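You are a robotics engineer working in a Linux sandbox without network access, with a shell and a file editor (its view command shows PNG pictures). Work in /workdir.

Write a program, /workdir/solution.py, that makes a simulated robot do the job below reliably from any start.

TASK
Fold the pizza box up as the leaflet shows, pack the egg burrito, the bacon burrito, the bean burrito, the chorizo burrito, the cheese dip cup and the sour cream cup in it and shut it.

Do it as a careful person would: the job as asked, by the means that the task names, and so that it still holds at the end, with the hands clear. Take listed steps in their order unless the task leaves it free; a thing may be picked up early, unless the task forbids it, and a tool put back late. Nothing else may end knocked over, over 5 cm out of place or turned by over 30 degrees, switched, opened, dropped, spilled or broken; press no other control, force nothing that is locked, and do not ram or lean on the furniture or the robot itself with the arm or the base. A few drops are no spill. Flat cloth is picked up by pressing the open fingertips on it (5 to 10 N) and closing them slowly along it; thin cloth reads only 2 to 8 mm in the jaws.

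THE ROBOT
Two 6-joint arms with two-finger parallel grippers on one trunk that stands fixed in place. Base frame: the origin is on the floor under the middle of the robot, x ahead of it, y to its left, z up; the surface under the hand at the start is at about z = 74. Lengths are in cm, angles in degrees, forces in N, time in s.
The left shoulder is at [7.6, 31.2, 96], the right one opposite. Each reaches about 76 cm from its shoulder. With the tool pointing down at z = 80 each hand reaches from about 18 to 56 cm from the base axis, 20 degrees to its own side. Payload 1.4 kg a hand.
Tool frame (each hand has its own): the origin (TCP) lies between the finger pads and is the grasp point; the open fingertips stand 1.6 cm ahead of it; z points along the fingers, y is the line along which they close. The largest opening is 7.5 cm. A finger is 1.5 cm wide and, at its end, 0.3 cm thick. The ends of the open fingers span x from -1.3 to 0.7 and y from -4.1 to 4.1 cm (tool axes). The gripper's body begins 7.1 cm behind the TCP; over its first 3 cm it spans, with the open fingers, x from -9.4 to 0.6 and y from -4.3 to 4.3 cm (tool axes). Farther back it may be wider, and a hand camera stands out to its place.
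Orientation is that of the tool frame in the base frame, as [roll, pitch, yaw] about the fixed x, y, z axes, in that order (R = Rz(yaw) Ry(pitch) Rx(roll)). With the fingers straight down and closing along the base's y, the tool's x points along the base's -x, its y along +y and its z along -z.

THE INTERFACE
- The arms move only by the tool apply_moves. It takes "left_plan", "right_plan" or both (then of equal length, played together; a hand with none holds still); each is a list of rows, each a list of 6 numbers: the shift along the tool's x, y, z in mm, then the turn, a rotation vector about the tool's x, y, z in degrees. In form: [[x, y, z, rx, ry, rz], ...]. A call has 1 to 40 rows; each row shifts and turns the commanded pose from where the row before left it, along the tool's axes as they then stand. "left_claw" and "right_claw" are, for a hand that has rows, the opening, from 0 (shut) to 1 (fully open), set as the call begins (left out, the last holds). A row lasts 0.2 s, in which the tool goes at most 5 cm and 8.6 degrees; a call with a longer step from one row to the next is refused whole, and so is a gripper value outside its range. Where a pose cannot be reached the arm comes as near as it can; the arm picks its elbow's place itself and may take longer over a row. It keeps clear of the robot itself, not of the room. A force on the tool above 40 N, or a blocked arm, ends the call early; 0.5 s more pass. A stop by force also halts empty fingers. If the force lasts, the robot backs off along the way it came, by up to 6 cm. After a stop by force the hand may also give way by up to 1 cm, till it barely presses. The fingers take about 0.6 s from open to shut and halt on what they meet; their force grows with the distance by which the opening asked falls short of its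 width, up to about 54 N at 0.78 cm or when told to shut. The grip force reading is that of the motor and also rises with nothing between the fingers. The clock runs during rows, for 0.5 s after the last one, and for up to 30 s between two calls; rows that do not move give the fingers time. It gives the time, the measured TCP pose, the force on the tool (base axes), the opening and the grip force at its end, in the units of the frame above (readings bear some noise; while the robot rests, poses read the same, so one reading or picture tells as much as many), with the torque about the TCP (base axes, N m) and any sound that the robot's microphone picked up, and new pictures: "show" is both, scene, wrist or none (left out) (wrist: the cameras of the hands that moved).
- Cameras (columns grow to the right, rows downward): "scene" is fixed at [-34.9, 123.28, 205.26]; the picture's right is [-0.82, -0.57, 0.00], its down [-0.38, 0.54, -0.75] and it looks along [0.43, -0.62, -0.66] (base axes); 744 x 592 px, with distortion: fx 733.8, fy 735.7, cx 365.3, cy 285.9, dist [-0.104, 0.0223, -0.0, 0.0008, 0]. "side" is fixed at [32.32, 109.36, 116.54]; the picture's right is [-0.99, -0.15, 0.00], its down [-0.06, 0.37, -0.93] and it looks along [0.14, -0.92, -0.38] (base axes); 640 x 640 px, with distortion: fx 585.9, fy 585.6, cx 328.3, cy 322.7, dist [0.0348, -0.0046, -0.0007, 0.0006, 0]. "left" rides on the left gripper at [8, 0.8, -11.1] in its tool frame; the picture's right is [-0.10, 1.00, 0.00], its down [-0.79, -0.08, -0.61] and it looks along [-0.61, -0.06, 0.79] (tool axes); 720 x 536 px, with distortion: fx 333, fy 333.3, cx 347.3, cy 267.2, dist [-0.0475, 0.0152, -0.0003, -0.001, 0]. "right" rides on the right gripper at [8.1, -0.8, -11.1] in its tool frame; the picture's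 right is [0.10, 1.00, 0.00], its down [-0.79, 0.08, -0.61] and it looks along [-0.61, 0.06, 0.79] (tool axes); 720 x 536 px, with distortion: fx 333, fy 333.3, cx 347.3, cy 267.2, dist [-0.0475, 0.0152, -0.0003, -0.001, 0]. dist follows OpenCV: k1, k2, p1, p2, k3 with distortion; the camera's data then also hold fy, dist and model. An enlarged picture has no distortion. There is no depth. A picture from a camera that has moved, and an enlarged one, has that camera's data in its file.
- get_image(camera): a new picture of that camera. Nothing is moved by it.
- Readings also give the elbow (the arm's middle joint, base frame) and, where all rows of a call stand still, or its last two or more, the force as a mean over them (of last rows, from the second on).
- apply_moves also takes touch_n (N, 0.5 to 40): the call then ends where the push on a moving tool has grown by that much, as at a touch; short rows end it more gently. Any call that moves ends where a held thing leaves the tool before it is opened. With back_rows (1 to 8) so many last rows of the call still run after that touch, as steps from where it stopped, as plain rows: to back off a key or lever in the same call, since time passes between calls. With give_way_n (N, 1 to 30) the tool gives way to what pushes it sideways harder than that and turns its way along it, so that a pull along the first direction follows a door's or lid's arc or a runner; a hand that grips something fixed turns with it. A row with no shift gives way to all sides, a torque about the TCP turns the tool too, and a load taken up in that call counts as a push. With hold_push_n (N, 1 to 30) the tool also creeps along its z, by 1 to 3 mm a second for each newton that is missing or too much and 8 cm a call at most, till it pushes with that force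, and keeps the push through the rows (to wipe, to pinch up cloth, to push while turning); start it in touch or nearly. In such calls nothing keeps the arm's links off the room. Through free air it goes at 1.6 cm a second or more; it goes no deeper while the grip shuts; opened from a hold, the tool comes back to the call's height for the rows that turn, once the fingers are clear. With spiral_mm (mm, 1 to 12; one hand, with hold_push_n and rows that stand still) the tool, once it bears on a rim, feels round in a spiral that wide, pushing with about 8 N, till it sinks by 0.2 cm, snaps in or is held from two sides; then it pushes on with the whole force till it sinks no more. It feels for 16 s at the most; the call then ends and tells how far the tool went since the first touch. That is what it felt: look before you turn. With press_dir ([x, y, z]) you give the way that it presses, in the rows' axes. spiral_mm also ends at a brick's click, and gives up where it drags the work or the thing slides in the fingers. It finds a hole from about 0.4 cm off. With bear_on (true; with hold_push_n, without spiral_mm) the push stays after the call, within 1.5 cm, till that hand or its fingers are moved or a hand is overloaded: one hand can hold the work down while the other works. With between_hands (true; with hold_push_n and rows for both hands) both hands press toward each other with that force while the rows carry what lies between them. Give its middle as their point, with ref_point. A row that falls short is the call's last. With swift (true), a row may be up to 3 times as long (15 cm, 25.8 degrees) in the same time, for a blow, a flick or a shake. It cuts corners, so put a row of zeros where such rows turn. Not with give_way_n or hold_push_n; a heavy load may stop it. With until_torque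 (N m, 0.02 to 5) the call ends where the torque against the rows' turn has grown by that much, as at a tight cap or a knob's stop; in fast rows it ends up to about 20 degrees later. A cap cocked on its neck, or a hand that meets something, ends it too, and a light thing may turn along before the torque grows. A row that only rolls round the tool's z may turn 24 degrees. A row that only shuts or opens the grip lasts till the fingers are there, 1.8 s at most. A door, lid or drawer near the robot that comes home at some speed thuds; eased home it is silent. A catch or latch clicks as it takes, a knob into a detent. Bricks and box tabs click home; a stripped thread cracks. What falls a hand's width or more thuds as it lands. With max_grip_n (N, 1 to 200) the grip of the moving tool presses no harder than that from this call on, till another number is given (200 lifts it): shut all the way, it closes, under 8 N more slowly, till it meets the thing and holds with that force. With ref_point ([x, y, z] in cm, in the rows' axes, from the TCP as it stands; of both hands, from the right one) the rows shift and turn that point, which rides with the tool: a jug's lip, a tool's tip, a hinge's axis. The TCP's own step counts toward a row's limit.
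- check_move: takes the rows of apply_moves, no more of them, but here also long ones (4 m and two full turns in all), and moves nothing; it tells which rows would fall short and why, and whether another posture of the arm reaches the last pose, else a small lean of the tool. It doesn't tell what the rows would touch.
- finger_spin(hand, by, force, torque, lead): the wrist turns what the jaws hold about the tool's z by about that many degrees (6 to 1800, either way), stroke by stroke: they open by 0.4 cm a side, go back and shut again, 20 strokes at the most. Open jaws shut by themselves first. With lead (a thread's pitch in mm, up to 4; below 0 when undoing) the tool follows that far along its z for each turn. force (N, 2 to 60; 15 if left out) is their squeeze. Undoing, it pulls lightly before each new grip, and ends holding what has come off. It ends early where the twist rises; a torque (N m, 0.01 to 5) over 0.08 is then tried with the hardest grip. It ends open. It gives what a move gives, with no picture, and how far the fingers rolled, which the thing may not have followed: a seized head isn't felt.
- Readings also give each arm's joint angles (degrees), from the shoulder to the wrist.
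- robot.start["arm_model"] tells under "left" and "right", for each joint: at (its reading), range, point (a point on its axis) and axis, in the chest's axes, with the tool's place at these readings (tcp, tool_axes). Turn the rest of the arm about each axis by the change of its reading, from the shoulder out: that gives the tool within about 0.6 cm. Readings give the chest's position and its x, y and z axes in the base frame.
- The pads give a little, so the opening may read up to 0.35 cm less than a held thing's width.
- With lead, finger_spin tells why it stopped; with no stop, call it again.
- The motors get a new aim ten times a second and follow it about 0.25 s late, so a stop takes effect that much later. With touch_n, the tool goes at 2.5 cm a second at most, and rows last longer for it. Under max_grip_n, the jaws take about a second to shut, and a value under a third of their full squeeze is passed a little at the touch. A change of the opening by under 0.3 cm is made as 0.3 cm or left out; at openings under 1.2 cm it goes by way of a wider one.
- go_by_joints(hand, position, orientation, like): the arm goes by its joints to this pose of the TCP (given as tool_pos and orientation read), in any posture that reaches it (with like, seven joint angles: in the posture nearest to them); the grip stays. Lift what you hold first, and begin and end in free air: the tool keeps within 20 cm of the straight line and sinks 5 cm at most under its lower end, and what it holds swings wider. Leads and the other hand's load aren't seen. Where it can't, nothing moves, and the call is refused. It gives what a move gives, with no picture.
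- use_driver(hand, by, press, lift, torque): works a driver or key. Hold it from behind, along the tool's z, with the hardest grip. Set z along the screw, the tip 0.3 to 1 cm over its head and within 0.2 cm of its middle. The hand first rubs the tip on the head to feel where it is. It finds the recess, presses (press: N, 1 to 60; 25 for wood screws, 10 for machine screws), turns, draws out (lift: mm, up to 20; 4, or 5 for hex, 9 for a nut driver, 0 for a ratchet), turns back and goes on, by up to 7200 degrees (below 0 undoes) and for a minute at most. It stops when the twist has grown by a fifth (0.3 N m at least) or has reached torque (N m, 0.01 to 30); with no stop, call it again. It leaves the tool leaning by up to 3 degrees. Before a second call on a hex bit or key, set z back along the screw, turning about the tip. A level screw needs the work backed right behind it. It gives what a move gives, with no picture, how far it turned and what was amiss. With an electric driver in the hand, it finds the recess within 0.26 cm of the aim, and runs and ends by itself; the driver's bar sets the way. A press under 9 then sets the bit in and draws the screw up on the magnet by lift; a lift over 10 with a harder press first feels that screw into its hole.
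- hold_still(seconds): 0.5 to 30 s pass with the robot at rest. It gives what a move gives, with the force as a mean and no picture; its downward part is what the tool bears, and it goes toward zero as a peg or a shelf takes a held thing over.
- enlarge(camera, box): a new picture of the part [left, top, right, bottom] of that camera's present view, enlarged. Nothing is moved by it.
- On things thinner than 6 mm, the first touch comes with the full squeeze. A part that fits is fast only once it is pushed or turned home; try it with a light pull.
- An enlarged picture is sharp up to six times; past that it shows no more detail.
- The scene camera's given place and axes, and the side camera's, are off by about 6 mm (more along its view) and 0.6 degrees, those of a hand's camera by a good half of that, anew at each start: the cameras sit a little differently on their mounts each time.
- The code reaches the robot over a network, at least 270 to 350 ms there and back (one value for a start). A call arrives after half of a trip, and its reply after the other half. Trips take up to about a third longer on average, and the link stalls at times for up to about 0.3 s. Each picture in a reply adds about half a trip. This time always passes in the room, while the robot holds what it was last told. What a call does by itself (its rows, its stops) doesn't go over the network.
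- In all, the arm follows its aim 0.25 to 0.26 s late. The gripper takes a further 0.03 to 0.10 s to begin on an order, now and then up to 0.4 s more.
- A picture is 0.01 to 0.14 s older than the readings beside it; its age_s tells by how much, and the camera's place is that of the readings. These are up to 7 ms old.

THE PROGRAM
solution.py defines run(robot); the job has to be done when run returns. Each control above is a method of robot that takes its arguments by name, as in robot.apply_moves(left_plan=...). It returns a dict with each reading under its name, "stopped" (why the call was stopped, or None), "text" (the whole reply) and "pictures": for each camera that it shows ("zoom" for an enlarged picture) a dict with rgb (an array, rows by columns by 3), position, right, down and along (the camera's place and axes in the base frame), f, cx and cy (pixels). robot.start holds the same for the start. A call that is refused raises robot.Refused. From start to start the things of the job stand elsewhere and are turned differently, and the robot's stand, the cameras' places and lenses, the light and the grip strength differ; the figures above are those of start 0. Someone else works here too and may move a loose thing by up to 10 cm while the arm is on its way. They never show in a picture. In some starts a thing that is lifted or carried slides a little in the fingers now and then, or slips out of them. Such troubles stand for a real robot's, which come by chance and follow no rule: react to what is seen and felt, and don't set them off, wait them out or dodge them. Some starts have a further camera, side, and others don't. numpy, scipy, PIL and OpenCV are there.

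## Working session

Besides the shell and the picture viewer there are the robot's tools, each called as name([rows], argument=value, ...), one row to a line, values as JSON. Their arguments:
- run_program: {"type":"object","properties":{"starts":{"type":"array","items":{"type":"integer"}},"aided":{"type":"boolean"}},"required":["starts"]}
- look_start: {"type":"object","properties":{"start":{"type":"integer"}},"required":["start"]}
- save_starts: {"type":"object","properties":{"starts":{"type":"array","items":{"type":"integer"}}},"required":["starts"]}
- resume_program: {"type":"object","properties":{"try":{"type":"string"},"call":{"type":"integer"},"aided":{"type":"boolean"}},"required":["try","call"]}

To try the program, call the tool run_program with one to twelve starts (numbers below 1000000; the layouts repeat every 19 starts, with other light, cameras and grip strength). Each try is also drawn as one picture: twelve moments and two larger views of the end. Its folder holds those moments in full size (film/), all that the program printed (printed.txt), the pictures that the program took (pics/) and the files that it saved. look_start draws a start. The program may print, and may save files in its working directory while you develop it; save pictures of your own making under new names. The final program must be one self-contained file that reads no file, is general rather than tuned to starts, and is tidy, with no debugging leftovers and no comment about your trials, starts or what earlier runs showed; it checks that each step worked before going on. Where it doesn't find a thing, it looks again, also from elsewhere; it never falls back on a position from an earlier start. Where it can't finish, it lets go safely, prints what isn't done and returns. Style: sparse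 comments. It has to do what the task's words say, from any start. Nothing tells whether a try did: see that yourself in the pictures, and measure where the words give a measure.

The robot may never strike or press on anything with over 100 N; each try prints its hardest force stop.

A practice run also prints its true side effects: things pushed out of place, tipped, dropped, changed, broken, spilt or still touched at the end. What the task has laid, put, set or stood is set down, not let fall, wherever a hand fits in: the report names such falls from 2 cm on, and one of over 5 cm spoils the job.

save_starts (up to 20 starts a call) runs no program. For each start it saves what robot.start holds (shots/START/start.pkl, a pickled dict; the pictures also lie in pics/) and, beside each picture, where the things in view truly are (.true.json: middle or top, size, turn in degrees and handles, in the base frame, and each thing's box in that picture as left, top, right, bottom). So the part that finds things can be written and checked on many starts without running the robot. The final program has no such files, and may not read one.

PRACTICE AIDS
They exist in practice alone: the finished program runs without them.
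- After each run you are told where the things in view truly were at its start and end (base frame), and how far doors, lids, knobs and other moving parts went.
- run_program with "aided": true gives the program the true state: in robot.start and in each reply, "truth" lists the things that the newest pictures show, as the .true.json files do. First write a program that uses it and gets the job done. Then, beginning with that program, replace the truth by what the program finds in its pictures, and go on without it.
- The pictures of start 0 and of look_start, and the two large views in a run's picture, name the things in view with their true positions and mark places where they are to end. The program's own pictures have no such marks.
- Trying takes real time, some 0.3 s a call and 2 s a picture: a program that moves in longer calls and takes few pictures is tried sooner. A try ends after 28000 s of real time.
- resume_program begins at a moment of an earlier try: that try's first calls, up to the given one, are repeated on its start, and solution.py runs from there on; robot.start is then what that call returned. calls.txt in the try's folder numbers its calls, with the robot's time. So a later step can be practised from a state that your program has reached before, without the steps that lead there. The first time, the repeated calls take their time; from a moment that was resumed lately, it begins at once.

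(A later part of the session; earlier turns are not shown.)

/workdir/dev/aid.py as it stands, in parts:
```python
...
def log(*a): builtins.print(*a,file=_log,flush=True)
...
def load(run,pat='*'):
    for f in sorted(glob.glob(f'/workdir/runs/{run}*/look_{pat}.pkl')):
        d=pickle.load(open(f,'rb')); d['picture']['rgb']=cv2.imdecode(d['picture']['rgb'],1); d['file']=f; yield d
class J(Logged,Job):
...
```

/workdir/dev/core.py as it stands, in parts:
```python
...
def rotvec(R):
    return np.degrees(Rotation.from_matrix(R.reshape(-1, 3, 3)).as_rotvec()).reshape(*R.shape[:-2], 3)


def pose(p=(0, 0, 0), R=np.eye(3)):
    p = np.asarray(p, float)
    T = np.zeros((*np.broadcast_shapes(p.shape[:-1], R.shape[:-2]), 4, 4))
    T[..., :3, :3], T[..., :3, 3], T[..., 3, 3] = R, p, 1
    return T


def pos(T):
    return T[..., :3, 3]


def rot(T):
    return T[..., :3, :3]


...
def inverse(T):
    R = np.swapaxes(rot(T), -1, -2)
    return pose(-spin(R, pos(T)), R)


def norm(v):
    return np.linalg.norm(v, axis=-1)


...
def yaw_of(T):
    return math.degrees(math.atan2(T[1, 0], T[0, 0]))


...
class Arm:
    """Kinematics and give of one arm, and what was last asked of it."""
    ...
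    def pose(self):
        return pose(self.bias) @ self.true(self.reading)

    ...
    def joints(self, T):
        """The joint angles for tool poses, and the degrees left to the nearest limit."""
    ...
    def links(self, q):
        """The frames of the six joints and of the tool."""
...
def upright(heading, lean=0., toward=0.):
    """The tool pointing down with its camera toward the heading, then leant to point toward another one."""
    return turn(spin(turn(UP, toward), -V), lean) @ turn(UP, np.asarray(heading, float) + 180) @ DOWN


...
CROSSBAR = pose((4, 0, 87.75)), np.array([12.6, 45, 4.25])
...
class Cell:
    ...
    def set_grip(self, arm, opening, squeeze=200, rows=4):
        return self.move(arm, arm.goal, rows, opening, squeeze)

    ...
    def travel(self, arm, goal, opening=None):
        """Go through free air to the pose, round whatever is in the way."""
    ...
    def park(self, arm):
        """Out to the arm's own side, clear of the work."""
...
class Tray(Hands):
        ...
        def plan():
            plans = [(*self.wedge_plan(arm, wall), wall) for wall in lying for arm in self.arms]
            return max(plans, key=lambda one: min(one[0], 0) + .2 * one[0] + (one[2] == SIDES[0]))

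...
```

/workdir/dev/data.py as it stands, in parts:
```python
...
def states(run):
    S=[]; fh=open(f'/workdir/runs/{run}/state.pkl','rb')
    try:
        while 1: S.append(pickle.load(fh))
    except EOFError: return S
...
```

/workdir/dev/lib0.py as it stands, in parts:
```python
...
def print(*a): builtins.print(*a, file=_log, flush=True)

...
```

```bash
cd /workdir && ls runs/025*; head -c 1500 runs/025*/printed.txt; cat dev/chk.py | head -30; python3 -c "
import cv2,numpy as np
a=cv2.imread('start0/pics/000_scene.png');b=cv2.imread('start0/pics/000_side.png')
cv2.imwrite('/tmp/a.png',np.hstack([cv2.resize(a,(804,640)),b]))"
```

```text
calls.txt
film
film.png
log.txt
pics
printed.txt
probe.pkl
solution.py
import sys,pickle,numpy as np,glob
sys.path.insert(0,'/workdir/dev')
from lib0 import ik,fk,KJ
import builtins
np.set_printoptions(precision=2,suppress=True,linewidth=200)
D=pickle.load(open(glob.glob(f'/workdir/runs/{sys.argv[1]}_*')[0]+'/data.pkl','rb'))
for h,p,R,pc,Rc,qj,F,T in D:
    q,_=ik(h,p,R); qc,_=ik(h,pc,Rc); J=fk(h,q)[2]
    tau=np.array([np.dot(np.cross(a,(p-o)/100),F)+np.dot(a,T) for o,a in J])
    print(h[0],'dq',qc-q,' Kdq',np.radians(qc-q)*KJ,' tau',-tau, 'Fz',F[2])
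```

View /tmp/a.png

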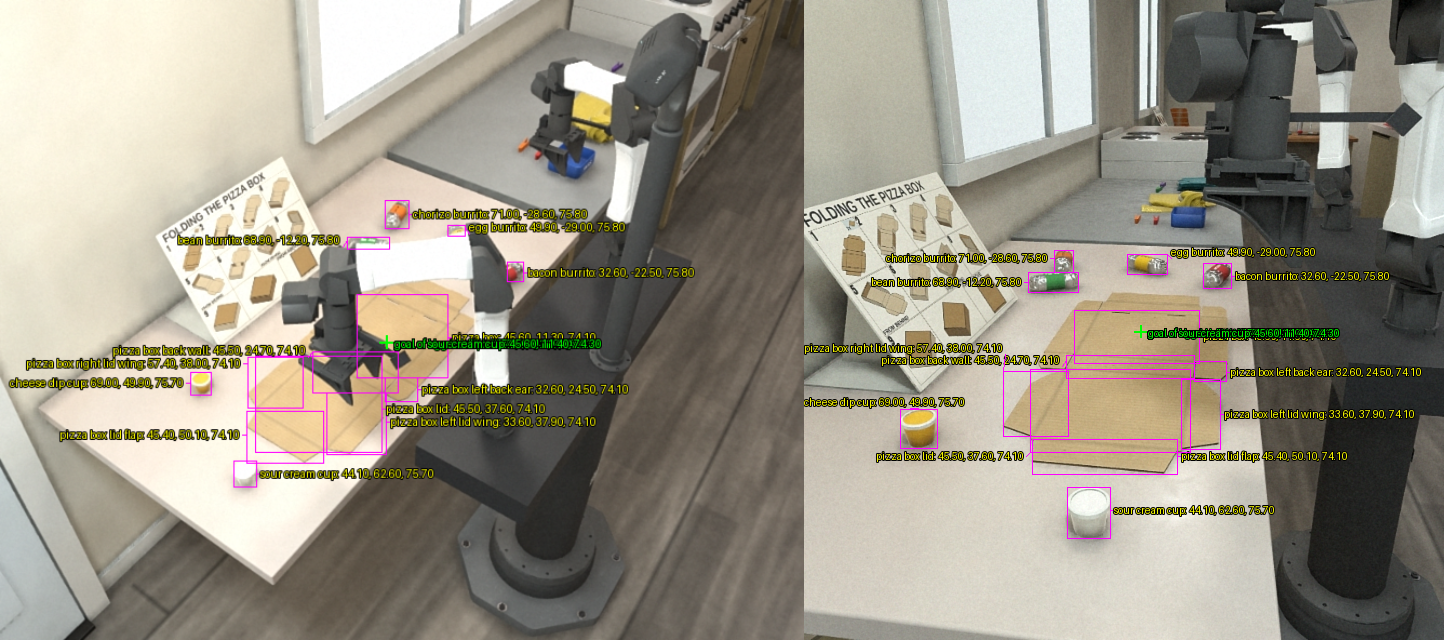

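```bash
cd /workdir && cat > solution.py <<'EOF'
import sys; sys.path.insert(0,'/workdir/dev')
from aid import *
def run(robot):
    s=J(robot); a=s.left; rng=np.random.default_rng(1); out=[]
    s.travel(a,pose((36,14,92),upright(160)),7.5)
    for opening in (7.5,0):
        s.set_grip(a,opening)
        k=0
        while k<260:
            R=upright(rng.uniform(30,330),rng.uniform(0,40)*(rng.random()<.85),rng.uniform(0,360)); y=rng.uniform(-22,22); z=rng.choice([75.5,76,78,80,83,86,90,95])
            xs=np.arange(36,15,-.7); W=pose(np.column_stack([xs,xs*0+y,xs*0+z]),R); q,sl=a.joints(W)
            n=int(np.argmax(np.append(sl,0)<2))
            if n<14: continue
            k+=1
            q0=a.joints(a.sent)[0]; way=[*a.links(q0+(q[0]-q0)*np.array([[.25],[.5],[.75]]))[-1],*W[:n]]; last=a.sent; plan=[]
            for T in way:
                st=inverse(last)@T; plan.append([*map(float,pos(st)*10),*map(float,rotvec(rot(st)))]); last=T
            try: r=robot.check_move(left_plan=plan)
            except Exception as e: log('refused',e); continue
            out.append((opening,W[:n],r['text']))
    pickle.dump(out,open('probe.pkl','wb'))
EOF
```

```text
(no output)
```

run_program(starts=[5], aided=true)

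```text
start 5: the program ran to its end; ended at 168 s after 525 calls; force stops 0; side effects: none; picture: runs/072_start5/film.png
truly, at the start (base frame, cm): pizza box middle [36.9, -4.1, 74.1], turned 5.0 degrees; egg burrito middle [29.9, -45.0, 75.8], turned -155.0 degrees; pizza box inside top [36.9, -4.0, 74.3], turned 5.0 degrees; bacon burrito middle [24.2, -33.4, 75.8], turned 7.0 degrees; bean burrito middle [41.0, -36.3, 75.8], turned -84.0 degrees; chorizo burrito middle [52.3, -29.5, 75.8], turned 122.0 degrees; cheese dip cup middle [56.1, 22.3, 75.7], turned 148.0 degrees; sour cream cup middle [54.5, 46.3, 75.7], turned 77.0 degrees; pizza box lid flap middle [33.5, 34.5, 74.1], turned to 0.0 degrees (shut 90.0, open 0.0); pizza box lid middle [34.6, 22.1, 74.1], turned to 0.0 degrees (shut 90.0, open 0.0); pizza box right lid wing middle [46.4, 23.5, 74.1], turned to 0.0 degrees (shut 90.0, open 0.0); pizza box left lid wing middle [22.7, 21.4, 74.1], turned to 0.0 degrees (shut 90.0, open 0.0); peg tin middle [33.0, -94.0, 76.2], turned -90.0 degrees; pizza box back wall middle [35.7, 9.3, 74.1], turned to -0.0 degrees (shut 90.0, open 0.0); pizza box right back ear middle [48.6, 10.2, 74.1], turned to 0.0 degrees (shut 90.0, open 0.0); pizza box inner wall middle [38.7, -23.6, 74.1], turned to -0.0 degrees (shut 90.0, open 0.0)
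truly, at the end (base frame, cm): pizza box middle [36.9, -4.1, 74.1], turned 5.0 degrees; egg burrito middle [29.9, -45.0, 75.8], turned -155.0 degrees; pizza box inside top [36.9, -4.0, 74.3], turned 5.0 degrees; bacon burrito middle [24.2, -33.4, 75.8], turned 7.0 degrees; bean burrito middle [41.0, -36.3, 75.8], turned -84.0 degrees; chorizo burrito middle [52.3, -29.5, 75.8], turned 122.0 degrees; cheese dip cup middle [56.1, 22.3, 75.7], turned 148.0 degrees; sour cream cup middle [54.5, 46.3, 75.7], turned 77.0 degrees; pizza box back wall middle [35.7, 9.3, 74.1], turned to -0.0 degrees (shut 90.0, open 0.0); pizza box lid middle [34.6, 22.1, 74.1], turned to 0.0 degrees (shut 90.0, open 0.0); pizza box right back ear middle [48.6, 10.2, 74.1], turned to 0.0 degrees (shut 90.0, open 0.0); pizza box right lid wing middle [46.4, 23.5, 74.1], turned to 0.0 degrees (shut 90.0, open 0.0); pizza box left back ear middle [22.9, 7.9, 74.1], turned to 0.0 degrees (shut 90.0, open 0.0); pizza box left lid wing middle [22.7, 21.4, 74.1], turned to 0.0 degrees (shut 90.0, open 0.0); pizza box lid flap middle [33.5, 34.5, 74.1], turned to 0.0 degrees (shut 90.0, open 0.0); pizza box right side middle [49.8, -3.0, 74.1], turned to 0.0 degrees (shut 90.0, open 0.0)
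truly, parts that move: pizza box lid flap turns from 90 (shut) to 0 (open) degrees: 0 at the start, 0 to 0 on the way, 0 at the end; pizza box lid turns from 90 (shut) to 0 (open) degrees: 0 at the start, 0 to 0 on the way, 0 at the end; pizza box right lid wing turns from 90 (shut) to 0 (open) degrees: 0 at the start, 0 to 0 on the way, 0 at the end; pizza box left lid wing turns from 90 (shut) to 0 (open) degrees: 0 at the start, 0 to 0 on the way, 0 at the end; pizza box back wall turns from 90 (shut) to 0 (open) degrees: -0 at the start, -0 to -0 on the way, -0 at the end; pizza box right back ear turns from 90 (shut) to 0 (open) degrees: 0 at the start, 0 to 0 on the way, 0 at the end; pizza box inner wall turns from 90 (shut) to 0 (open) degrees: -0 at the start, -0 to -0 on the way, -0 at the end; pizza box left back ear turns from 90 (shut) to 0 (open) degrees: 0 at the start, 0 to 0 on the way, 0 at the end
```

```bash
cd /workdir; python3 -c "
import pickle
D=pickle.load(open('runs/072_start5/probe.pkl','rb')); print(len(D))
for o,W,t in D[:8]: print(len(W),t[:330])"
```

```text
520
31 every row is in reach
31 left hand would fall short: row 22, 23, 24, 25, 26, 27, 28, 29, 30, 31, 32, 33, 34 (row 22: the arm would meet the robot's body; short by 0.6 cm and 0.0 degrees; no clear posture reaches the last pose from here)
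31 every row is in reach
31 left hand would fall short: row 19, 20, 21, 22, 23, 24, 25, 26, 27, 28, 29, 30, 31, 32, 33, 34 (row 19: the arm would meet the robot's body; short by 0.4 cm and 0.0 degrees; no clear posture reaches the last pose from here)
16 every row is in reach
31 left hand would fall short: row 23, 24, 25, 26, 27, 28, 29, 30, 31, 32, 33, 34 (row 23: the arm would meet the robot's body; short by 0.5 cm and 0.0 degrees; no clear posture reaches the last pose from here)
31 left hand would fall short: row 15, 16, 17, 18, 19, 20, 21, 22, 23, 24, 25, 26, 27, 28, 29, 30, 31, 32, 33, 34 (row 15: the arm would meet the robot's body; short by 0.5 cm and 0.0 degrees; no clear posture reaches the last pose from here)
31 left hand would fall short: row 21, 22, 23, 24, 25, 26, 27, 28, 29, 30, 31, 32, 33, 34 (row 21: the arm would meet the robot's body; short by 0.6 cm and 0.0 degrees; no clear posture reaches the last pose from here)
```

```bash
cd /workdir && cat > /tmp/t.py <<'EOF'
from viz import *
import pickle
D=pickle.load(open('/workdir/runs/072_start5/probe.pkl','rb')); a=Arm('left'); B=[]; F=[]; why={}
for o,W,t in D:
    m=re.search(r'\(row (\d+): (.*?); short by ([\d.]+) cm and ([\d.]+)',t)
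    if not m: F.append((o,W[-1])); continue
    k=int(m.group(1))-4; why[m.group(2)]=why.get(m.group(2),0)+1
    if k>0 and 'body' in m.group(2): B.append((o,pose(U*min(float(m.group(3)),1.))@W[k]))
print(why,len(B),len(F))
def balls(L): 
    M=[a.balls(a.joints(T)[0],o) for o,T in L]; return np.array([m[0] for m in M]),M[0][1]
M,r=balls(B); MF,_=balls(F)
def gaps(M,x):
    lo=np.array([-9,-45,x[1]]); hi=np.array([x[0],45,x[2]]); return norm(np.maximum(abs(M-(lo+hi)/2)-(hi-lo)/2,0))-r
G=gaps(M,[16.6,83.5,92]); g=G.min(1); print('old',np.percentile(g,[0,5,25,50,75,95,100]),'free',np.percentile(gaps(MF,[16.6,83.5,92]).min(1),[0,5,25,50]))
for k in np.unique(G.argmin(1)): print(k,(G.argmin(1)==k).sum(),np.percentile(g[G.argmin(1)==k],[0,25,50,75,100]))
f=lambda x:np.concatenate([gaps(M,x).min(1)-x[3],np.minimum(gaps(MF,x).min(1)-x[3],0)])
s=least_squares(f,[16.6,83.5,92,2],loss='soft_l1'); print(s.x,np.percentile(f(s.x)[:len(M)],[0,5,25,50,75,95,100]))
P=np.array([pos(T) for o,T in B]); O=np.array([o for o,T in B])
for z in np.unique(P[:,2]): print(z,np.percentile(g[P[:,2]==z],[0,25,50,75,100]))
for o in (0,7.5): print(o,np.percentile(g[O==o],[0,25,50,75,100]))
for y in range(-22,22,8): print(y,np.percentile(g[(P[:,1]>y)&(P[:,1]<y+8)],[0,25,50,75,100]))
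pickle.dump((B,F),open('/tmp/bf.pkl','wb'))
EOF
dev/py /tmp/t.py
```

```text
{"the arm would meet the robot's body": 401} 401 119
old [-3.03 -2.7  -2.7  -1.6  -0.5   0.58  3.7 ] free [-2.7  -1.55 -0.9  -0.9 ]
0 3 [-0.36 -0.17  0.03  0.05  0.07]
1 5 [0.11 0.11 0.31 0.65 1.68]
2 4 [-0.74  0.11  0.5   0.6   0.61]
3 1 [0.45 0.45 0.45 0.45 0.45]
4 6 [-1.3  -1.02 -0.9   0.75  3.7 ]
5 4 [-1.3  -1.3  -0.8   0.14  1.46]
6 3 [-1.1  -1.1  -1.1  -0.85 -0.61]
8 36 [-1.6  -1.6  -1.2  -0.22  1.09]
9 22 [-1.6  -0.94 -0.54 -0.29  1.02]
10 5 [-1.6  -1.6  -1.6  -1.58  2.65]
11 1 [-1.6 -1.6 -1.6 -1.6 -1.6]
12 33 [-1.5  -0.27 -0.02  0.14  0.84]
13 1 [-0.45 -0.45 -0.45 -0.45 -0.45]
14 40 [-2.   -2.   -1.39 -0.47  1.02]
15 4 [-1.22 -1.14 -0.93 -0.53  0.1 ]
16 3 [-2.   -2.   -2.   -1.84 -1.67]
18 16 [-2.   -2.   -1.32 -0.7   0.18]
19 11 [-2.   -1.52 -0.68 -0.5   0.26]
20 1 [-1.43 -1.43 -1.43 -1.43 -1.43]
21 19 [-3.03 -2.46 -2.06 -0.9   0.82]
22 3 [-1.3  -1.24 -1.19 -1.17 -1.16]
23 178 [-2.7  -2.7  -2.7  -1.9   1.66]
24 2 [-2.06 -1.37 -0.67  0.02  0.72]
[18.92 77.92 93.48 -2.33] [-2.07 -1.13 -0.37 -0.37  0.67  0.83  3.56]
75.5 [-2.7  -2.7  -1.7  -0.13  2.65]
76.0 [-3.01 -2.7  -1.87 -0.19  1.09]
78.0 [-2.7  -2.7  -2.18 -0.45  1.66]
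80.0 [-3.03 -2.43 -1.7  -0.61  1.46]
83.0 [-2.7  -2.   -1.6  -0.73  0.65]
86.0 [-2.7  -1.6  -1.46 -0.85  0.31]
90.0 [-1.3  -1.3  -0.91  1.3   3.7 ]
95.0 [1.68 1.68 1.68 1.68 1.68]
0 [-3.03 -2.7  -1.81 -0.95  3.7 ]
7.5 [-3.01 -2.7  -1.48 -0.18  2.65]
-22 [-3.01 -2.7  -2.08 -1.58 -1.18]
-14 [-2.7  -2.7  -1.6  -0.8   1.07]
-6 [-2.7  -2.7  -1.72 -0.49  0.91]
2 [-3.03 -2.65 -1.63 -0.8   1.02]
10 [-2.7  -2.7  -1.55 -0.29  1.68]
18 [-2.7  -2.   -1.14 -0.28  3.7 ]
```

```bash
cd /workdir && cat > /tmp/t.py <<'EOF'
from viz import *
import pickle
B,F=pickle.load(open('/tmp/bf.pkl','rb')); a=Arm('left')
def G(o,T,a=a):
    m,r=a.balls(a.joints(T)[0],o); fr,h=CROSSBAR; g=norm(np.maximum(abs(m-pos(fr))-h,0))-r; return g.min(),g.argmin()
for o,T in B:
    g,k=G(o,T)
    if g>.6: print(o,pos(T),'z',T[:3,2],'x',T[:3,0],round(g,1),k,a.joints(T)[0].round())
T=pose((20.96,-11.68,83.86),Rotation.from_euler('xyz',[-161.7,-8.8,106.6],degrees=True).as_matrix()); print(G(0,T,Arm('right')),T)
# fit: hand as a few spheres against a box
TB=np.array([T for o,T in B]); TF=np.array([T for o,T in F])
def gap(T,x):
    lo=np.array([-9,-45,x[1]]); hi=np.array([x[0],45,x[2]]); S=x[3:].reshape(-1,4)
    m=S[:,:3]@np.swapaxes(rot(T),1,2)+pos(T)[:,None]; d=abs(m-(lo+hi)/2)-(hi-lo)/2
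    return (norm(np.maximum(d,0))+np.minimum(d.max(-1),0)-S[:,3]).min(1)
rng=np.random.default_rng(0); best=None
for n in (2,3,4,5):
  best=None
  for it in range(12):
    x0=np.concatenate([[14,84,91],np.column_stack([rng.normal(-3,3,n),rng.normal(0,2,n),np.linspace(0,-16,n),rng.uniform(2,6,n)]).ravel()])
    f=lambda x:np.concatenate([gap(TB,x),np.minimum(gap(TF,x),0),(x-x0)*.03])
    s=least_squares(f,x0,loss='soft_l1',f_scale=.4,max_nfev=60)
    if best is None or s.cost<best.cost: best=s
  print(n,round(best.cost,1),best.x[:3],best.x[3:].reshape(-1,4).round(1).tolist(),np.percentile(gap(TB,best.x),[0,5,25,50,75,95,100]))
EOF
dev/py /tmp/t.py
```

```text
7.5 [22.6  12.05 75.5 ] z [ 0.  0. -1.] x [-0.27  0.96  0.  ] 0.7 8 [ 51.  26. 132.  23.  90. -23.]
7.5 [18.4  16.32 83.  ] z [-0.31  0.14 -0.94] x [-0.93 -0.24  0.27] 0.7 1 [ 34.  17. 128.  54.  86.  47.]
7.5 [24.5   8.63 75.5 ] z [ 0.12  0.52 -0.85] x [0.31 0.79 0.53] 0.8 21 [ 66.  52.  98.  56. 109. -40.]
7.5 [19.6  12.79 76.  ] z [-0.48 -0.26 -0.84] x [-0.39 -0.79  0.47] 1.0 9 [ 22.  35. 133.  34.  65.  76.]
7.5 [20.2  17.98 80.  ] z [-0.56 -0.25 -0.79] x [-0.54 -0.62  0.58] 1.5 5 [ 11.  33. 127.  51.  69.  49.]
7.5 [30.4  -8.11 75.5 ] z [ 0.46 -0.4  -0.79] x [-0.84  0.1  -0.54] 1.1 23 [ 57.  37. 119. -12. 100.  41.]
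7.5 [22.7  15.16 76.  ] z [-0.18  0.59 -0.79] x [0.22 0.8  0.55] 1.1 8 [ 56.  52. 104.  61. 100. -40.]
7.5 [28.   18.44 75.5 ] z [ 0.1  -0.13 -0.99] x [ 0.72  0.69 -0.01] 0.9 14 [  36.   14.  152.    5.   88. -100.]
7.5 [23.7  -0.19 76.  ] z [ 0.06  0.18 -0.98] x [0.05 0.98 0.18] 0.9 8 [ 66.  48.  92.  48.  97. -27.]
7.5 [19.9  19.63 78.  ] z [-0.58  0.18 -0.79] x [-0.59 -0.76  0.26] 1.7 23 [ 21.  38. 121.  58.  88.  68.]
7.5 [22.9  16.06 75.5 ] z [ 0.05 -0.14 -0.99] x [-0.27  0.95 -0.14] 0.7 8 [ 42.  16. 146.  11.  86. -31.]
7.5 [26.   20.84 75.5 ] z [-0.07  0.52 -0.85] x [0.5  0.76 0.43] 2.6 10 [ 48.  40. 123.  44. 107. -66.]
7.5 [27.8  21.02 75.5 ] z [ 0.16 -0.35 -0.92] x [ 0.56  0.8  -0.21] 0.8 12 [ 22.   9. 162.  -8.  74. -99.]
7.5 [27.7   7.34 75.5 ] z [ 0.27 -0.53 -0.81] x [ 0.43  0.82 -0.39] 0.7 24 [ 49.  21. 155. -31.  81. -60.]
7.5 [28.6   6.93 78.  ] z [ 0.22  0.47 -0.85] x [0.67 0.57 0.48] 1.0 14 [ 64.  47. 100.  55. 114. -68.]
0 [19.   21.84 90.  ] z [ 0.  0. -1.] x [-0.78  0.63  0.  ] 1.3 4 [ 34. -14. 135.  59.  90.  -5.]
0 [17.5  11.96 83.  ] z [-0.29 -0.2  -0.93] x [-0.96  0.08  0.28] 0.6 2 [ 36.  13. 134.  40.  70.  32.]
0 [21.3  19.91 90.  ] z [ 0.11 -0.28 -0.95] x [-0.95  0.24 -0.18] 3.7 4 [ 20. -20. 140.  48.  77.   6.]
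0 [15.8  12.46 95.  ] z [-0.02 -0.62 -0.78] x [-0.61  0.63 -0.48] 1.7 1 [ 38. -32. 139.  48.  60.  -8.]
(np.float64(3.3136071284283792), np.int64(19)) [[ -0.28   0.9   -0.34  20.96]
 [  0.95   0.32   0.05 -11.68]
 [  0.15  -0.31  -0.94  83.86]
 [  0.     0.     0.     1.  ]]
2 57.3 [29.6  82.77 82.26] [[0.2, -0.1, 2.1, 1.8], [0.1, -0.0, -5.4, 1.9]] [-1.63 -1.33 -0.34 -0.01  0.34  1.19  9.23]
3 20.2 [29.86 81.68 79.54] [[0.4, -0.2, 4.1, 2.6], [-0.0, -0.0, -1.7, 2.1], [-0.3, -0.1, -5.4, 1.5]] [-0.98 -0.32 -0.15 -0.01  0.17  0.38  9.55]
4 63.8 [24.75 77.92 89.56] [[1.0, -0.6, 4.3, -3.9], [-4.6, -1.1, -4.7, -2.0], [-3.2, 2.4, -3.1, -3.4], [4.9, 1.0, -10.5, -3.3]] [-3.49 -1.59 -0.38  0.01  0.43  1.06  5.68]
5 19.4 [28.74 82.71 85.82] [[0.9, -1.1, -5.4, -0.6], [0.1, 0.0, 0.3, -0.0], [-10.5, -0.4, -7.7, -1.0], [1.3, -1.0, -9.0, -1.2], [0.2, -0.3, -10.6, -1.2]] [-0.77 -0.32 -0.11 -0.02  0.08  0.46  8.96]
```

```bash
cd /workdir && cat > /tmp/t.py <<'EOF'
from viz import *
import pickle
B,F=pickle.load(open('/tmp/bf.pkl','rb')); a=Arm('left')
for o,T in sorted([b for b in B if b[1][2,2]<-.995],key=lambda b:(b[1][2,3],yaw_of(b[1])%360)): print(int(o),'z',T[2,3],'head',round(yaw_of(T)%360),'x',round(T[0,3],1),'y',round(T[1,3]),end=' | ')
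print()
TB=np.array([T for o,T in B]); TF=np.array([T for o,T in F])
def gap(T,x):
    lo=np.array([-9,-45,x[1]]); hi=np.array([x[0],45,x[2]]); S=x[3:].reshape(-1,4)
    m=S[:,:3]@np.swapaxes(rot(T),1,2)+pos(T)[:,None]; d=abs(m-(lo+hi)/2)-(hi-lo)/2
    return (norm(np.maximum(d,0))+np.minimum(d.max(-1),0)-S[:,3]).min(1)
rng=np.random.default_rng(0); best=None
for n in (2,3,4,6):
  best=None
  for it in range(10):
    x0=np.concatenate([[14,84,91],np.column_stack([rng.normal(-3,3,n),rng.normal(0,2,n),np.linspace(0,-12,n),rng.uniform(2,6,n)]).ravel()])
    f=lambda x:np.concatenate([gap(TB,x),np.minimum(gap(TF,x),0),(x-x0)*.03])
    s=least_squares(f,x0,loss='soft_l1',f_scale=.4,max_nfev=60,bounds=([5,70,86]+[-20,-20,-30,0]*n,[24,85.9,100]+[20,20,10,12]*n))
    if best is None or s.cost<best.cost: best=s
  print(n,round(best.cost,1),best.x[:3],best.x[3:].reshape(-1,4).round(1).tolist(),np.percentile(gap(TB,best.x),[0,5,25,50,75,95,100]))
EOF
dev/py /tmp/t.py
```

```text
7 z 75.5 head 40 x 27.3 y -3 | 7 z 75.5 head 67 x 25.8 y 3 | 0 z 75.5 head 76 x 22.7 y 17 | 7 z 75.5 head 77 x 24.6 y 21 | 7 z 75.5 head 85 x 23.6 y 16 | 0 z 75.5 head 87 x 21.2 y 0 | 7 z 75.5 head 105 x 22.6 y 12 | 0 z 75.5 head 119 x 19.8 y -5 | 7 z 75.5 head 146 x 20.4 y -4 | 7 z 75.5 head 156 x 19.1 y 10 | 0 z 75.5 head 161 x 19.6 y 20 | 7 z 75.5 head 171 x 17.8 y 15 | 0 z 75.5 head 183 x 17.3 y -5 | 0 z 75.5 head 186 x 25.5 y 17 | 0 z 75.5 head 219 x 19.0 y 0 | 0 z 75.5 head 220 x 19.2 y 7 | 7 z 75.5 head 220 x 20.7 y -6 | 7 z 75.5 head 236 x 21.8 y 11 | 0 z 75.5 head 246 x 20.4 y 14 | 0 z 75.5 head 278 x 21.4 y 21 | 7 z 76.0 head 36 x 27.4 y 15 | 7 z 76.0 head 37 x 27.6 y -7 | 7 z 76.0 head 37 x 27.6 y -3 | 7 z 76.0 head 46 x 27.0 y 19 | 7 z 76.0 head 77 x 24.6 y 4 | 0 z 76.0 head 129 x 19.3 y 1 | 7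 z 76.0 head 145 x 20.5 y 10 | 7 z 76.0 head 149 x 19.9 y -1 | 7 z 76.0 head 163 x 19.0 y -9 | 0 z 76.0 head 178 x 26.1 y 3 | 7 z 76.0 head 181 x 17.1 y 11 | 7 z 76.0 head 195 x 18.7 y -9 | 0 z 76.0 head 201 x 25.8 y -9 | 0 z 76.0 head 225 x 19.5 y 21 | 0 z 76.0 head 249 x 20.6 y 15 | 0 z 76.0 head 250 x 20.6 y 20 | 7 z 78.0 head 39 x 28.0 y 4 | 7 z 78.0 head 44 x 27.1 y -9 | 0 z 78.0 head 44 x 25.7 y -10 | 0 z 78.0 head 76 x 22.4 y -5 | 7 z 78.0 head 106 x 22.6 y 1 | 7 z 78.0 head 107 x 22.7 y 12 | 0 z 78.0 head 161 x 17.9 y -6 | 7 z 78.0 head 189 x 17.8 y 5 | 7 z 78.0 head 191 x 18.3 y 13 | 0 z 78.0 head 195 x 17.7 y 18 | 0 z 78.0 head 203 x 17.8 y 2 | 7 z 78.0 head 206 x 19.7 y -10 | 7 z 78.0 head 210 x 20.0 y 22 | 0 z 78.0 head 234 x 20.0 y 17 | 0 z 78.0 head 269 x 20.7 y 19 | 0 z 78.0 head 271 x 20.8 y 21 | 7 z 80.0 head 30 x 27.6 y -6 | 0 z 80.0 head 45 x 24.6 y -3 | 0 z 80.0 head 62 x 22.9 y -2 | 7 z 80.0 head 99 x 22.7 y 2 | 0 z 80.0 head 101 x 19.0 y 7 | 0 z 80.0 head 114 x 18.9 y -5 | 7 z 80.0 head 122 x 22.1 y 18 | 7 z 80.0 head 127 x 21.8 y -2 | 0 z 80.0 head 166 x 17.5 y 16 | 7 z 80.0 head 181 x 17.1 y 16 | 7 z 80.0 head 181 x 17.1 y 18 | 0 z 80.0 head 193 x 17.4 y -8 | 0 z 80.0 head 195 x 17.7 y 14 | 7 z 80.0 head 198 x 18.9 y 17 | 0 z 80.0 head 218 x 18.2 y -5 | 7 z 80.0 head 222 x 20.9 y -9 | 7 z 80.0 head 234 x 21.8 y -6 | 7 z 80.0 head 278 x 24.0 y 22 | 7 z 83.0 head 42 x 24.0 y 10 | 0 z 83.0 head 48 x 19.9 y -6 | 7 z 83.0 head 54 x 23.2 y -1 | 7 z 83.0 head 62 x 23.0 y -3 | 7 z 83.0 head 79 x 22.3 y 3 | 0 z 83.0 head 84 x 18.3 y 2 | 7 z 83.0 head 89 x 21.6 y 4 | 0 z 83.0 head 102 x 17.7 y 2 | 0 z 83.0 head 111 x 17.8 y 22 | 0 z 83.0 head 133 x 17.5 y 2 | 0 z 83.0 head 154 x 17.6 y 3 | 7 z 83.0 head 180 x 17.1 y 14 | 7 z 83.0 head 180 x 17.1 y 15 | 7 z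 83.0 head 187 x 17.6 y 10 | 7 z 83.0 head 190 x 17.8 y 2 | 7 z 83.0 head 195 x 18.4 y 1 | 0 z 83.0 head 201 x 17.4 y 22 | 7 z 83.0 head 213 x 19.7 y 3 | 0 z 83.0 head 215 x 17.8 y 10 | 7 z 83.0 head 222 x 20.3 y 19 | 0 z 86.0 head 35 x 18.0 y -1 | 7 z 86.0 head 41 x 20.6 y -7 | 0 z 86.0 head 52 x 17.7 y -8 | 7 z 86.0 head 61 x 21.1 y 4 | 7 z 86.0 head 63 x 21.0 y -4 | 7 z 86.0 head 123 x 20.3 y 21 | 0 z 86.0 head 127 x 17.1 y 5 | 0 z 86.0 head 130 x 17.1 y -1 | 7 z 86.0 head 137 x 19.8 y 2 | 0 z 86.0 head 175 x 17.1 y 10 | 0 z 86.0 head 190 x 17.1 y 16 | 0 z 86.0 head 195 x 17.1 y 10 | 0 z 86.0 head 206 x 17.1 y 18 | 0 z 86.0 head 208 x 17.0 y 12 | 7 z 86.0 head 211 x 19.1 y -1 | 0 z 86.0 head 212 x 17.3 y 21 | 0 z 86.0 head 224 x 17.2 y -7 | 7 z 86.0 head 233 x 20.2 y 17 | 7 z 86.0 head 258 x 20.7 y 19 | 0 z 90.0 head 141 x 19.0 y 22 | 
2 74.2 [24.  85.9 86. ] [[-0.1, -0.1, -1.5, 1.5], [0.1, -1.2, -8.9, 1.8]] [-1.81 -1.32 -0.35 -0.01  0.51  1.71  8.8 ]
3 54.5 [24.   84.13 86.  ] [[-0.1, -0.1, -0.6, 0.6], [2.7, -1.6, -10.6, 0.3], [-4.2, 0.1, -7.1, 0.4]] [-1.32 -1.09 -0.26 -0.02  0.31  1.46  8.94]
4 48.4 [24.   84.82 86.51] [[-4.2, 0.2, -8.0, 0.6], [10.0, 11.1, 2.0, 0.0], [-0.2, -0.2, -1.2, 0.7], [2.5, -1.6, -11.2, 0.4]] [-1.31 -1.04 -0.21 -0.02  0.31  1.35  3.94]
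6 40.7 [24.   85.02 86.  ] [[0.0, -0.1, -1.1, 1.0], [3.3, -1.2, -10.2, 0.1], [-4.5, 0.5, -7.8, 0.7], [-10.8, -3.5, -2.2, 0.0], [1.7, -0.1, -12.7, 0.3], [-9.0, -0.9, -15.1, 0.3]] [-1.22 -0.81 -0.2  -0.02  0.18  1.07  8.82]
```

```bash
cd /workdir && cat > /tmp/t.py <<'EOF'
from data import *
for run,ns in (('071_start10',[292]),('071_start2',[333]),('071_start4',[333,345]),('071_start5',[139,149,187,522,537,167,181]),('071_start9',[103])):
    S=states(run)
    for n in ns:
        d=[x for x in S if x[1]==n]
        if not d: continue
        d=d[0][2]
        for a in d['arms']:
            if norm(pos(a.sent)-pos(a.reading))<.5 : continue
            for nm in('sent','reading'):
                T=getattr(a,nm); q=a.joints(T)[0]; m,r=a.balls(q,a.opening); fr,h=CROSSBAR; g=norm(np.maximum(abs(m-pos(fr))-h,0))-r
                print(run[4:],n,a.name[0],nm,pos(T).round(1),T[:3,2].round(2),T[:3,0].round(2),q.round(),round(g.min(),1),g.argmin(),round(a.opening,1))
EOF
dev/py /tmp/t.py; sed -n 292p runs/071_start10/calls.txt | cut -c1-300
```

```text
start10 292 l sent [37.6 31.9 72.8] [-0.11  0.02 -0.99] [-0.83 -0.56  0.08] [ -6.  45. 105.  36.  92.  28.] 6.8 32 0.0
start10 292 l reading [39.2 31.6 75.8] [-0.06 -0.   -1.  ] [-0.83 -0.55  0.05] [ -6.  41. 103.  39.  90.  27.] 7.3 32 0.0
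start10 292 r sent [ 19.6 -11.1  83.2] [-0.37  0.04 -0.93] [-0.25  0.96  0.14] [ 34.  14. 131.  52.  76. 106.] 2.0 2 0.0
start10 292 r reading [ 21.  -11.7  83.9] [-0.34  0.05 -0.94] [-0.28  0.95  0.15] [ 31.  13. 129.  53.  77. 102.] 3.3 19 0.0
start2 333 l sent [32.9 24.6 73.6] [-0.11 -0.   -0.99] [-0.99 -0.04  0.11] [  9.  39. 116.  31.  89.  11.] 5.7 23 0.0
start2 333 l reading [34.1 24.  75.9] [-0.08 -0.03 -1.  ] [-1.   -0.03  0.09] [  9.  35. 114.  35.  87.  10.] 6.6 23 0.0
start2 333 r sent [ 20.3 -13.7  82.4] [-0.36  0.03 -0.93] [-0.25  0.96  0.13] [ 28.  14. 133.  51.  78. 100.] 2.7 19 0.0
start2 333 r reading [ 21.  -14.7  83.1] [-0.38  0.01 -0.92] [-0.3   0.95  0.13] [ 26.  15. 130.  55.  80.  95.] 3.5 2 0.0
start4 333 l sent [34.8 26.  73.4] [-0.1   0.04 -0.99] [-0.99  0.01  0.1 ] [  8.  41. 112.  33.  92.   7.] 7.3 32 0.0
start4 333 l reading [35.7 25.7 76. ] [-0.08  0.03 -1.  ] [-1.    0.04  0.08] [  8.  37. 110.  37.  91.   6.] 7.7 32 0.0
start4 333 r sent [20.2  2.7 82.3] [-0.35  0.04 -0.94] [ 0.05 -1.   -0.06] [ 61.  41.  87.  60.  71. -33.] 1.8 14 0.0
start4 333 r reading [20.9  1.3 82.7] [-0.37  0.03 -0.93] [-0.   -1.   -0.03] [ 59.  41.  87.  62.  71. -33.] 3.0 18 0.0
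start4 345 l sent [34.6 32.7 73.4] [-0.11 -0.03 -0.99] [-0.85  0.53  0.08] [ -2.  40. 114.  33.  88. -34.] 7.5 32 0.0
start4 345 l reading [35.9 33.4 75.9] [-0.08 -0.   -1.  ] [-0.84  0.54  0.07] [ -2.  36. 112.  36.  90. -35.] 7.9 32 0.0
start4 345 r sent [19.9  3.  82.4] [-0.35  0.04 -0.94] [ 0.05 -1.   -0.06] [ 62.  41.  86.  60.  71. -33.] 1.5 14 0.0
start4 345 r reading [20.8  1.3 82.6] [-0.37  0.03 -0.93] [-0.02 -1.   -0.02] [ 59.  41.  87.  62.  70. -32.] 3.0 18 0.0
start5 139 l sent [22.8 -6.8 79.9] [ 0.22 -0.19 -0.96] [-0.05  0.98 -0.2 ] [ 71.  35. 101.  29.  98. -16.] -1.3 8 6.5
start5 139 l reading [23.9 -5.9 80.6] [ 0.21 -0.17 -0.96] [-0.1   0.97 -0.2 ] [ 68.  34. 101.  31.  98. -15.] -0.1 8 6.5
start5 139 r sent [ 23.9 -45.3  96.3] [-0.07  0.03 -1.  ] [-0.72  0.69  0.07] [-40.   5. 104.  75.  91.   3.] 6.2 0 6.2
start5 139 r reading [ 24.2 -45.6  96. ] [-0.06  0.02 -1.  ] [-0.73  0.68  0.06] [-40.   6. 104.  74.  92.   3.] 6.5 0 6.2
start5 149 l sent [20.7 -9.6 74.6] [ 0.18 -0.3  -0.94] [-0.03  0.95 -0.31] [ 73.  42. 105.  14.  95. -14.] -2.5 21 6.5
start5 149 l reading [23.5 -9.4 77.9] [ 0.23 -0.33 -0.91] [-0.06  0.93 -0.36] [ 70.  37. 106.  14.  96. -15.] -0.5 10 6.5
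start5 187 l sent [22.8 -5.2 79.9] [ 0.21 -0.17 -0.96] [-0.04  0.98 -0.19] [ 70.  33. 105.  28.  98. -18.] -1.3 8 6.5
start5 187 l reading [23.8 -3.7 81.2] [ 0.18 -0.16 -0.97] [-0.11  0.98 -0.18] [ 67.  31. 105.  32.  96. -17.] -0.0 8 6.5
start5 187 r sent [ 23.9 -45.3  96.5] [-0.07  0.03 -1.  ] [-0.73  0.68  0.07] [-40.   5. 103.  75.  91.   3.] 6.2 0 7.5
start5 187 r reading [ 24.6 -45.7  96. ] [-0.06  0.01 -1.  ] [-0.73  0.68  0.05] [-40.   6. 103.  74.  92.   4.] 6.7 0 7.5
start5 522 l sent [29.8 23.  73.9] [-0.03 -0.06 -1.  ] [-0.46  0.89 -0.04] [ 20.  28. 133.  19.  86. -42.] 7.4 23 0.0
start5 522 l reading [32.  23.2 76.6] [ 0.05 -0.04 -1.  ] [-0.44  0.9  -0.06] [ 20.  23. 131.  22.  89. -44.] 8.8 23 0.0
start5 522 r sent [ 16.6 -14.5  83.5] [-0.61  0.29 -0.74] [-0.24  0.82  0.52] [ 18.  23. 135.  55.  62.  74.] -0.7 2 0.0
start5 522 r reading [ 18.5 -17.5  86.2] [-0.59  0.27 -0.76] [-0.29  0.8   0.52] [ 11.  20. 130.  65.  68.  65.] 0.6 0 0.0
start5 537 l sent [29.  23.4 74. ] [-0.03 -0.07 -1.  ] [-0.46  0.89 -0.05] [ 20.  27. 135.  18.  86. -42.] 6.6 23 0.0
start5 537 l reading [31.2 23.7 76.7] [ 0.05 -0.04 -1.  ] [-0.44  0.9  -0.06] [ 20.  21. 133.  22.  89. -44.] 8.0 23 0.0
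start5 537 r sent [ 16.6 -14.4  83.6] [-0.61  0.29 -0.74] [-0.24  0.82  0.52] [ 18.  23. 135.  55.  62.  75.] -0.7 2 0.0
start5 537 r reading [ 20.8 -17.6  85. ] [-0.5   0.32 -0.81] [-0.35  0.78  0.52] [  9.  20. 130.  59.  67.  63.] 3.0 0 0.0
start5 181 l sent [25.8 -6.6 89.1] [-0.   -0.02 -1.  ] [-0.47  0.88 -0.01] [61. 45. 63. 72. 89. -0.] 4.1 4 7.5
start5 181 l reading [39.6 -2.9 92.3] [-0.18 -0.35 -0.92] [-0.55  0.81 -0.21] [ 38.  58.  32.  85.  67. -19.] 4.8 32 7.5
start9 103 l sent [24.4 10.7 73.1] [-0.09 -0.03 -1.  ] [-0.11  0.99 -0.02] [ 49.  34. 125.  23.  85. -35.] 3.8 8 6.5
start9 103 l reading [28.   7.9 74. ] [ 0.47 -0.05 -0.88] [-0.01  1.   -0.06] [ 61.  31. 136.  -5. 113. -31.] -0.2 21 6.5
292 604.8 s apply_moves
```

```bash
cd /workdir && cat > solution.py <<'EOF'
import sys; sys.path.insert(0,'/workdir/dev')
from aid import *
def run(robot):
    s=J(robot); s.quiet=True
    for a in s.arms:
        s.travel(a,pose((36,14*a.side,92),upright(160*a.side)),0)
        for head,lean,y,z in ((180,0,12,83),(180,0,0,83),(90,0,0,83),(90,20,0,83),(255,20,12,83),(180,0,12,86),(180,0,12,88),(180,0,12,90),(180,0,12,79)):
            R=upright(head*a.side,lean,180); xs=np.arange(30,13,-.5); W=pose(np.column_stack([xs,xs*0+y*a.side,xs*0+z]),R); q,sl=a.joints(W)
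            q0=a.joints(a.sent)[0]; way=[*a.links(q0+(q[0]-q0)*np.array([[.25],[.5],[.75]]))[-1],*W]; last=a.sent; plan=[]
            for T in way:
                st=inverse(last)@T; plan.append([*map(float,pos(st)*10),*map(float,rotvec(rot(st)))]); last=T
            t=robot.check_move(**{a.name+'_plan':plan})['text']; m=re.search(r'\(row (\d+): (.*?); short by ([\d.]+) cm and ([\d.]+)',t)
            log(a.name,head,lean,y,z,m and (xs[int(m.group(1))-4]+float(m.group(3)),m.group(2)[-12:]))
        s.park(a)
    log(robot.start['arm_model']['left'])
EOF
```

```text
(no output)
```

run_program(starts=[10,5], aided=true)

```text
start 10: the program ran to its end; ended at 25 s after 24 calls; force stops 0; side effects: none; picture: runs/073_start10/film.png
truly, at the start (base frame, cm): pizza box middle [39.1, -0.7, 74.1], turned 25.0 degrees; egg burrito middle [30.6, -44.4, 75.8], turned -110.0 degrees; pizza box inside top [39.0, -0.6, 74.3], turned 25.0 degrees; bacon burrito middle [26.3, -29.7, 75.8], turned 110.0 degrees; bean burrito middle [58.6, -35.5, 75.8], turned 59.0 degrees; chorizo burrito middle [43.3, -40.5, 75.8], turned 118.0 degrees; cheese dip cup middle [61.8, 28.2, 75.7], turned -179.0 degrees; sour cream cup middle [72.3, 32.2, 75.7], turned -144.0 degrees; pizza box right lid wing middle [38.5, 28.5, 74.1], turned to 0.0 degrees (shut 90.0, open 0.0); pizza box lid flap middle [22.6, 34.4, 74.1], turned to 0.0 degrees (shut 90.0, open 0.0); pizza box lid middle [27.9, 23.1, 74.1], turned to 0.0 degrees (shut 90.0, open 0.0); pizza box right back ear middle [45.2, 16.7, 74.1], turned to 0.0 degrees (shut 90.0, open 0.0); pizza box left lid wing middle [17.0, 18.4, 74.1], turned to 0.0 degrees (shut 90.0, open 0.0); pizza box back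 wall middle [33.4, 11.4, 74.1], turned to -0.0 degrees (shut 90.0, open 0.0); peg tin middle [38.0, -94.0, 76.2], turned -90.0 degrees; pizza box left front ear middle [33.1, -18.2, 74.1], turned to -0.0 degrees (shut 90.0, open 0.0)
truly, at the end (base frame, cm): pizza box middle [39.1, -0.7, 74.1], turned 25.0 degrees; egg burrito middle [30.6, -44.4, 75.8], turned -110.0 degrees; pizza box inside top [39.0, -0.6, 74.3], turned 25.0 degrees; bacon burrito middle [26.3, -29.7, 75.8], turned 110.0 degrees; bean burrito middle [58.6, -35.5, 75.8], turned 59.0 degrees; chorizo burrito middle [43.3, -40.5, 75.8], turned 118.0 degrees; cheese dip cup middle [61.8, 28.2, 75.7], turned -179.0 degrees; sour cream cup middle [72.3, 32.2, 75.7], turned -144.0 degrees; pizza box lid flap middle [22.6, 34.4, 74.1], turned to 0.0 degrees (shut 90.0, open 0.0); pizza box right lid wing middle [38.5, 28.5, 74.1], turned to 0.0 degrees (shut 90.0, open 0.0); pizza box lid middle [27.9, 23.1, 74.1], turned to 0.0 degrees (shut 90.0, open 0.0); pizza box left front ear middle [33.1, -18.2, 74.1], turned to -0.0 degrees (shut 90.0, open 0.0); pizza box left lid wing middle [17.0, 18.4, 74.1], turned to 0.0 degrees (shut 90.0, open 0.0); pizza box inner wall middle [47.4, -18.4, 74.1], turned to -0.0 degrees (shut 90.0, open 0.0); pizza box right back ear middle [45.2, 16.7, 74.1], turned to 0.0 degrees (shut 90.0, open 0.0); pizza box back wall middle [33.4, 11.4, 74.1], turned to -0.0 degrees (shut 90.0, open 0.0)
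truly, parts that move: pizza box right lid wing turns from 90 (shut) to 0 (open) degrees: 0 at the start, 0 to 0 on the way, 0 at the end; pizza box lid flap turns from 90 (shut) to 0 (open) degrees: 0 at the start, 0 to 0 on the way, 0 at the end; pizza box lid turns from 90 (shut) to 0 (open) degrees: 0 at the start, 0 to 0 on the way, 0 at the end; pizza box right back ear turns from 90 (shut) to 0 (open) degrees: 0 at the start, 0 to 0 on the way, 0 at the end; pizza box left lid wing turns from 90 (shut) to 0 (open) degrees: 0 at the start, 0 to 0 on the way, 0 at the end; pizza box back wall turns from 90 (shut) to 0 (open) degrees: -0 at the start, -0 to -0 on the way, -0 at the end; pizza box left front ear turns from 90 (shut) to 0 (open) degrees: -0 at the start, -0 to -0 on the way, -0 at the end; pizza box left back ear turns from 90 (shut) to 0 (open) degrees: 0 at the start, 0 to 0 on the way, 0 at the end

start 5: the program ran to its end; ended at 24 s after 24 calls; force stops 0; side effects: none; picture: runs/073_start5/film.png
truly, at the start (base frame, cm): pizza box middle [36.9, -4.1, 74.1], turned 5.0 degrees; egg burrito middle [29.9, -45.0, 75.8], turned -155.0 degrees; pizza box inside top [36.9, -4.0, 74.3], turned 5.0 degrees; bacon burrito middle [24.2, -33.4, 75.8], turned 7.0 degrees; bean burrito middle [41.0, -36.3, 75.8], turned -84.0 degrees; chorizo burrito middle [52.3, -29.5, 75.8], turned 122.0 degrees; cheese dip cup middle [56.1, 22.3, 75.7], turned 148.0 degrees; sour cream cup middle [54.5, 46.3, 75.7], turned 77.0 degrees; pizza box lid flap middle [33.5, 34.5, 74.1], turned to 0.0 degrees (shut 90.0, open 0.0); pizza box lid middle [34.6, 22.1, 74.1], turned to 0.0 degrees (shut 90.0, open 0.0); pizza box right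 lid wing middle [46.4, 23.5, 74.1], turned to 0.0 degrees (shut 90.0, open 0.0); pizza box left lid wing middle [22.7, 21.4, 74.1], turned to 0.0 degrees (shut 90.0, open 0.0); peg tin middle [33.0, -94.0, 76.2], turned -90.0 degrees; pizza box back wall middle [35.7, 9.3, 74.1], turned to -0.0 degrees (shut 90.0, open 0.0); pizza box right back ear middle [48.6, 10.2, 74.1], turned to 0.0 degrees (shut 90.0, open 0.0); pizza box inner wall middle [38.7, -23.6, 74.1], turned to -0.0 degrees (shut 90.0, open 0.0)
truly, at the end (base frame, cm): pizza box middle [36.9, -4.1, 74.1], turned 5.0 degrees; egg burrito middle [29.9, -45.0, 75.8], turned -155.0 degrees; pizza box inside top [36.9, -4.0, 74.3], turned 5.0 degrees; bacon burrito middle [24.2, -33.4, 75.8], turned 7.0 degrees; bean burrito middle [41.0, -36.3, 75.8], turned -84.0 degrees; chorizo burrito middle [52.3, -29.5, 75.8], turned 122.0 degrees; cheese dip cup middle [56.1, 22.3, 75.7], turned 148.0 degrees; sour cream cup middle [54.5, 46.3, 75.7], turned 77.0 degrees; pizza box lid flap middle [33.5, 34.5, 74.1], turned to 0.0 degrees (shut 90.0, open 0.0); pizza box left lid wing middle [22.7, 21.4, 74.1], turned to 0.0 degrees (shut 90.0, open 0.0); pizza box lid middle [34.6, 22.1, 74.1], turned to 0.0 degrees (shut 90.0, open 0.0); pizza box inner wall middle [38.7, -23.6, 74.1], turned to -0.0 degrees (shut 90.0, open 0.0); pizza box left front ear middle [25.3, -18.5, 74.1], turned to -0.0 degrees (shut 90.0, open 0.0); pizza box wall top middle [38.4, -20.6, 74.1], turned to -0.0 degrees (shut 90.0, open 0.0); pizza box right lid wing middle [46.4, 23.5, 74.1], turned to 0.0 degrees (shut 90.0, open 0.0); pizza box front wall middle [38.1, -17.5, 74.1], turned to -0.0 degrees (shut 90.0, open 0.0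)
truly, parts that move: pizza box lid flap turns from 90 (shut) to 0 (open) degrees: 0 at the start, 0 to 0 on the way, 0 at the end; pizza box lid turns from 90 (shut) to 0 (open) degrees: 0 at the start, 0 to 0 on the way, 0 at the end; pizza box right lid wing turns from 90 (shut) to 0 (open) degrees: 0 at the start, 0 to 0 on the way, 0 at the end; pizza box left lid wing turns from 90 (shut) to 0 (open) degrees: 0 at the start, 0 to 0 on the way, 0 at the end; pizza box back wall turns from 90 (shut) to 0 (open) degrees: -0 at the start, -0 to -0 on the way, -0 at the end; pizza box right back ear turns from 90 (shut) to 0 (open) degrees: 0 at the start, 0 to 0 on the way, 0 at the end; pizza box inner wall turns from 90 (shut) to 0 (open) degrees: -0 at the start, -0 to -0 on the way, -0 at the end; pizza box left back ear turns from 90 (shut) to 0 (open) degrees: 0 at the start, 0 to 0 on the way, 0 at the end
```

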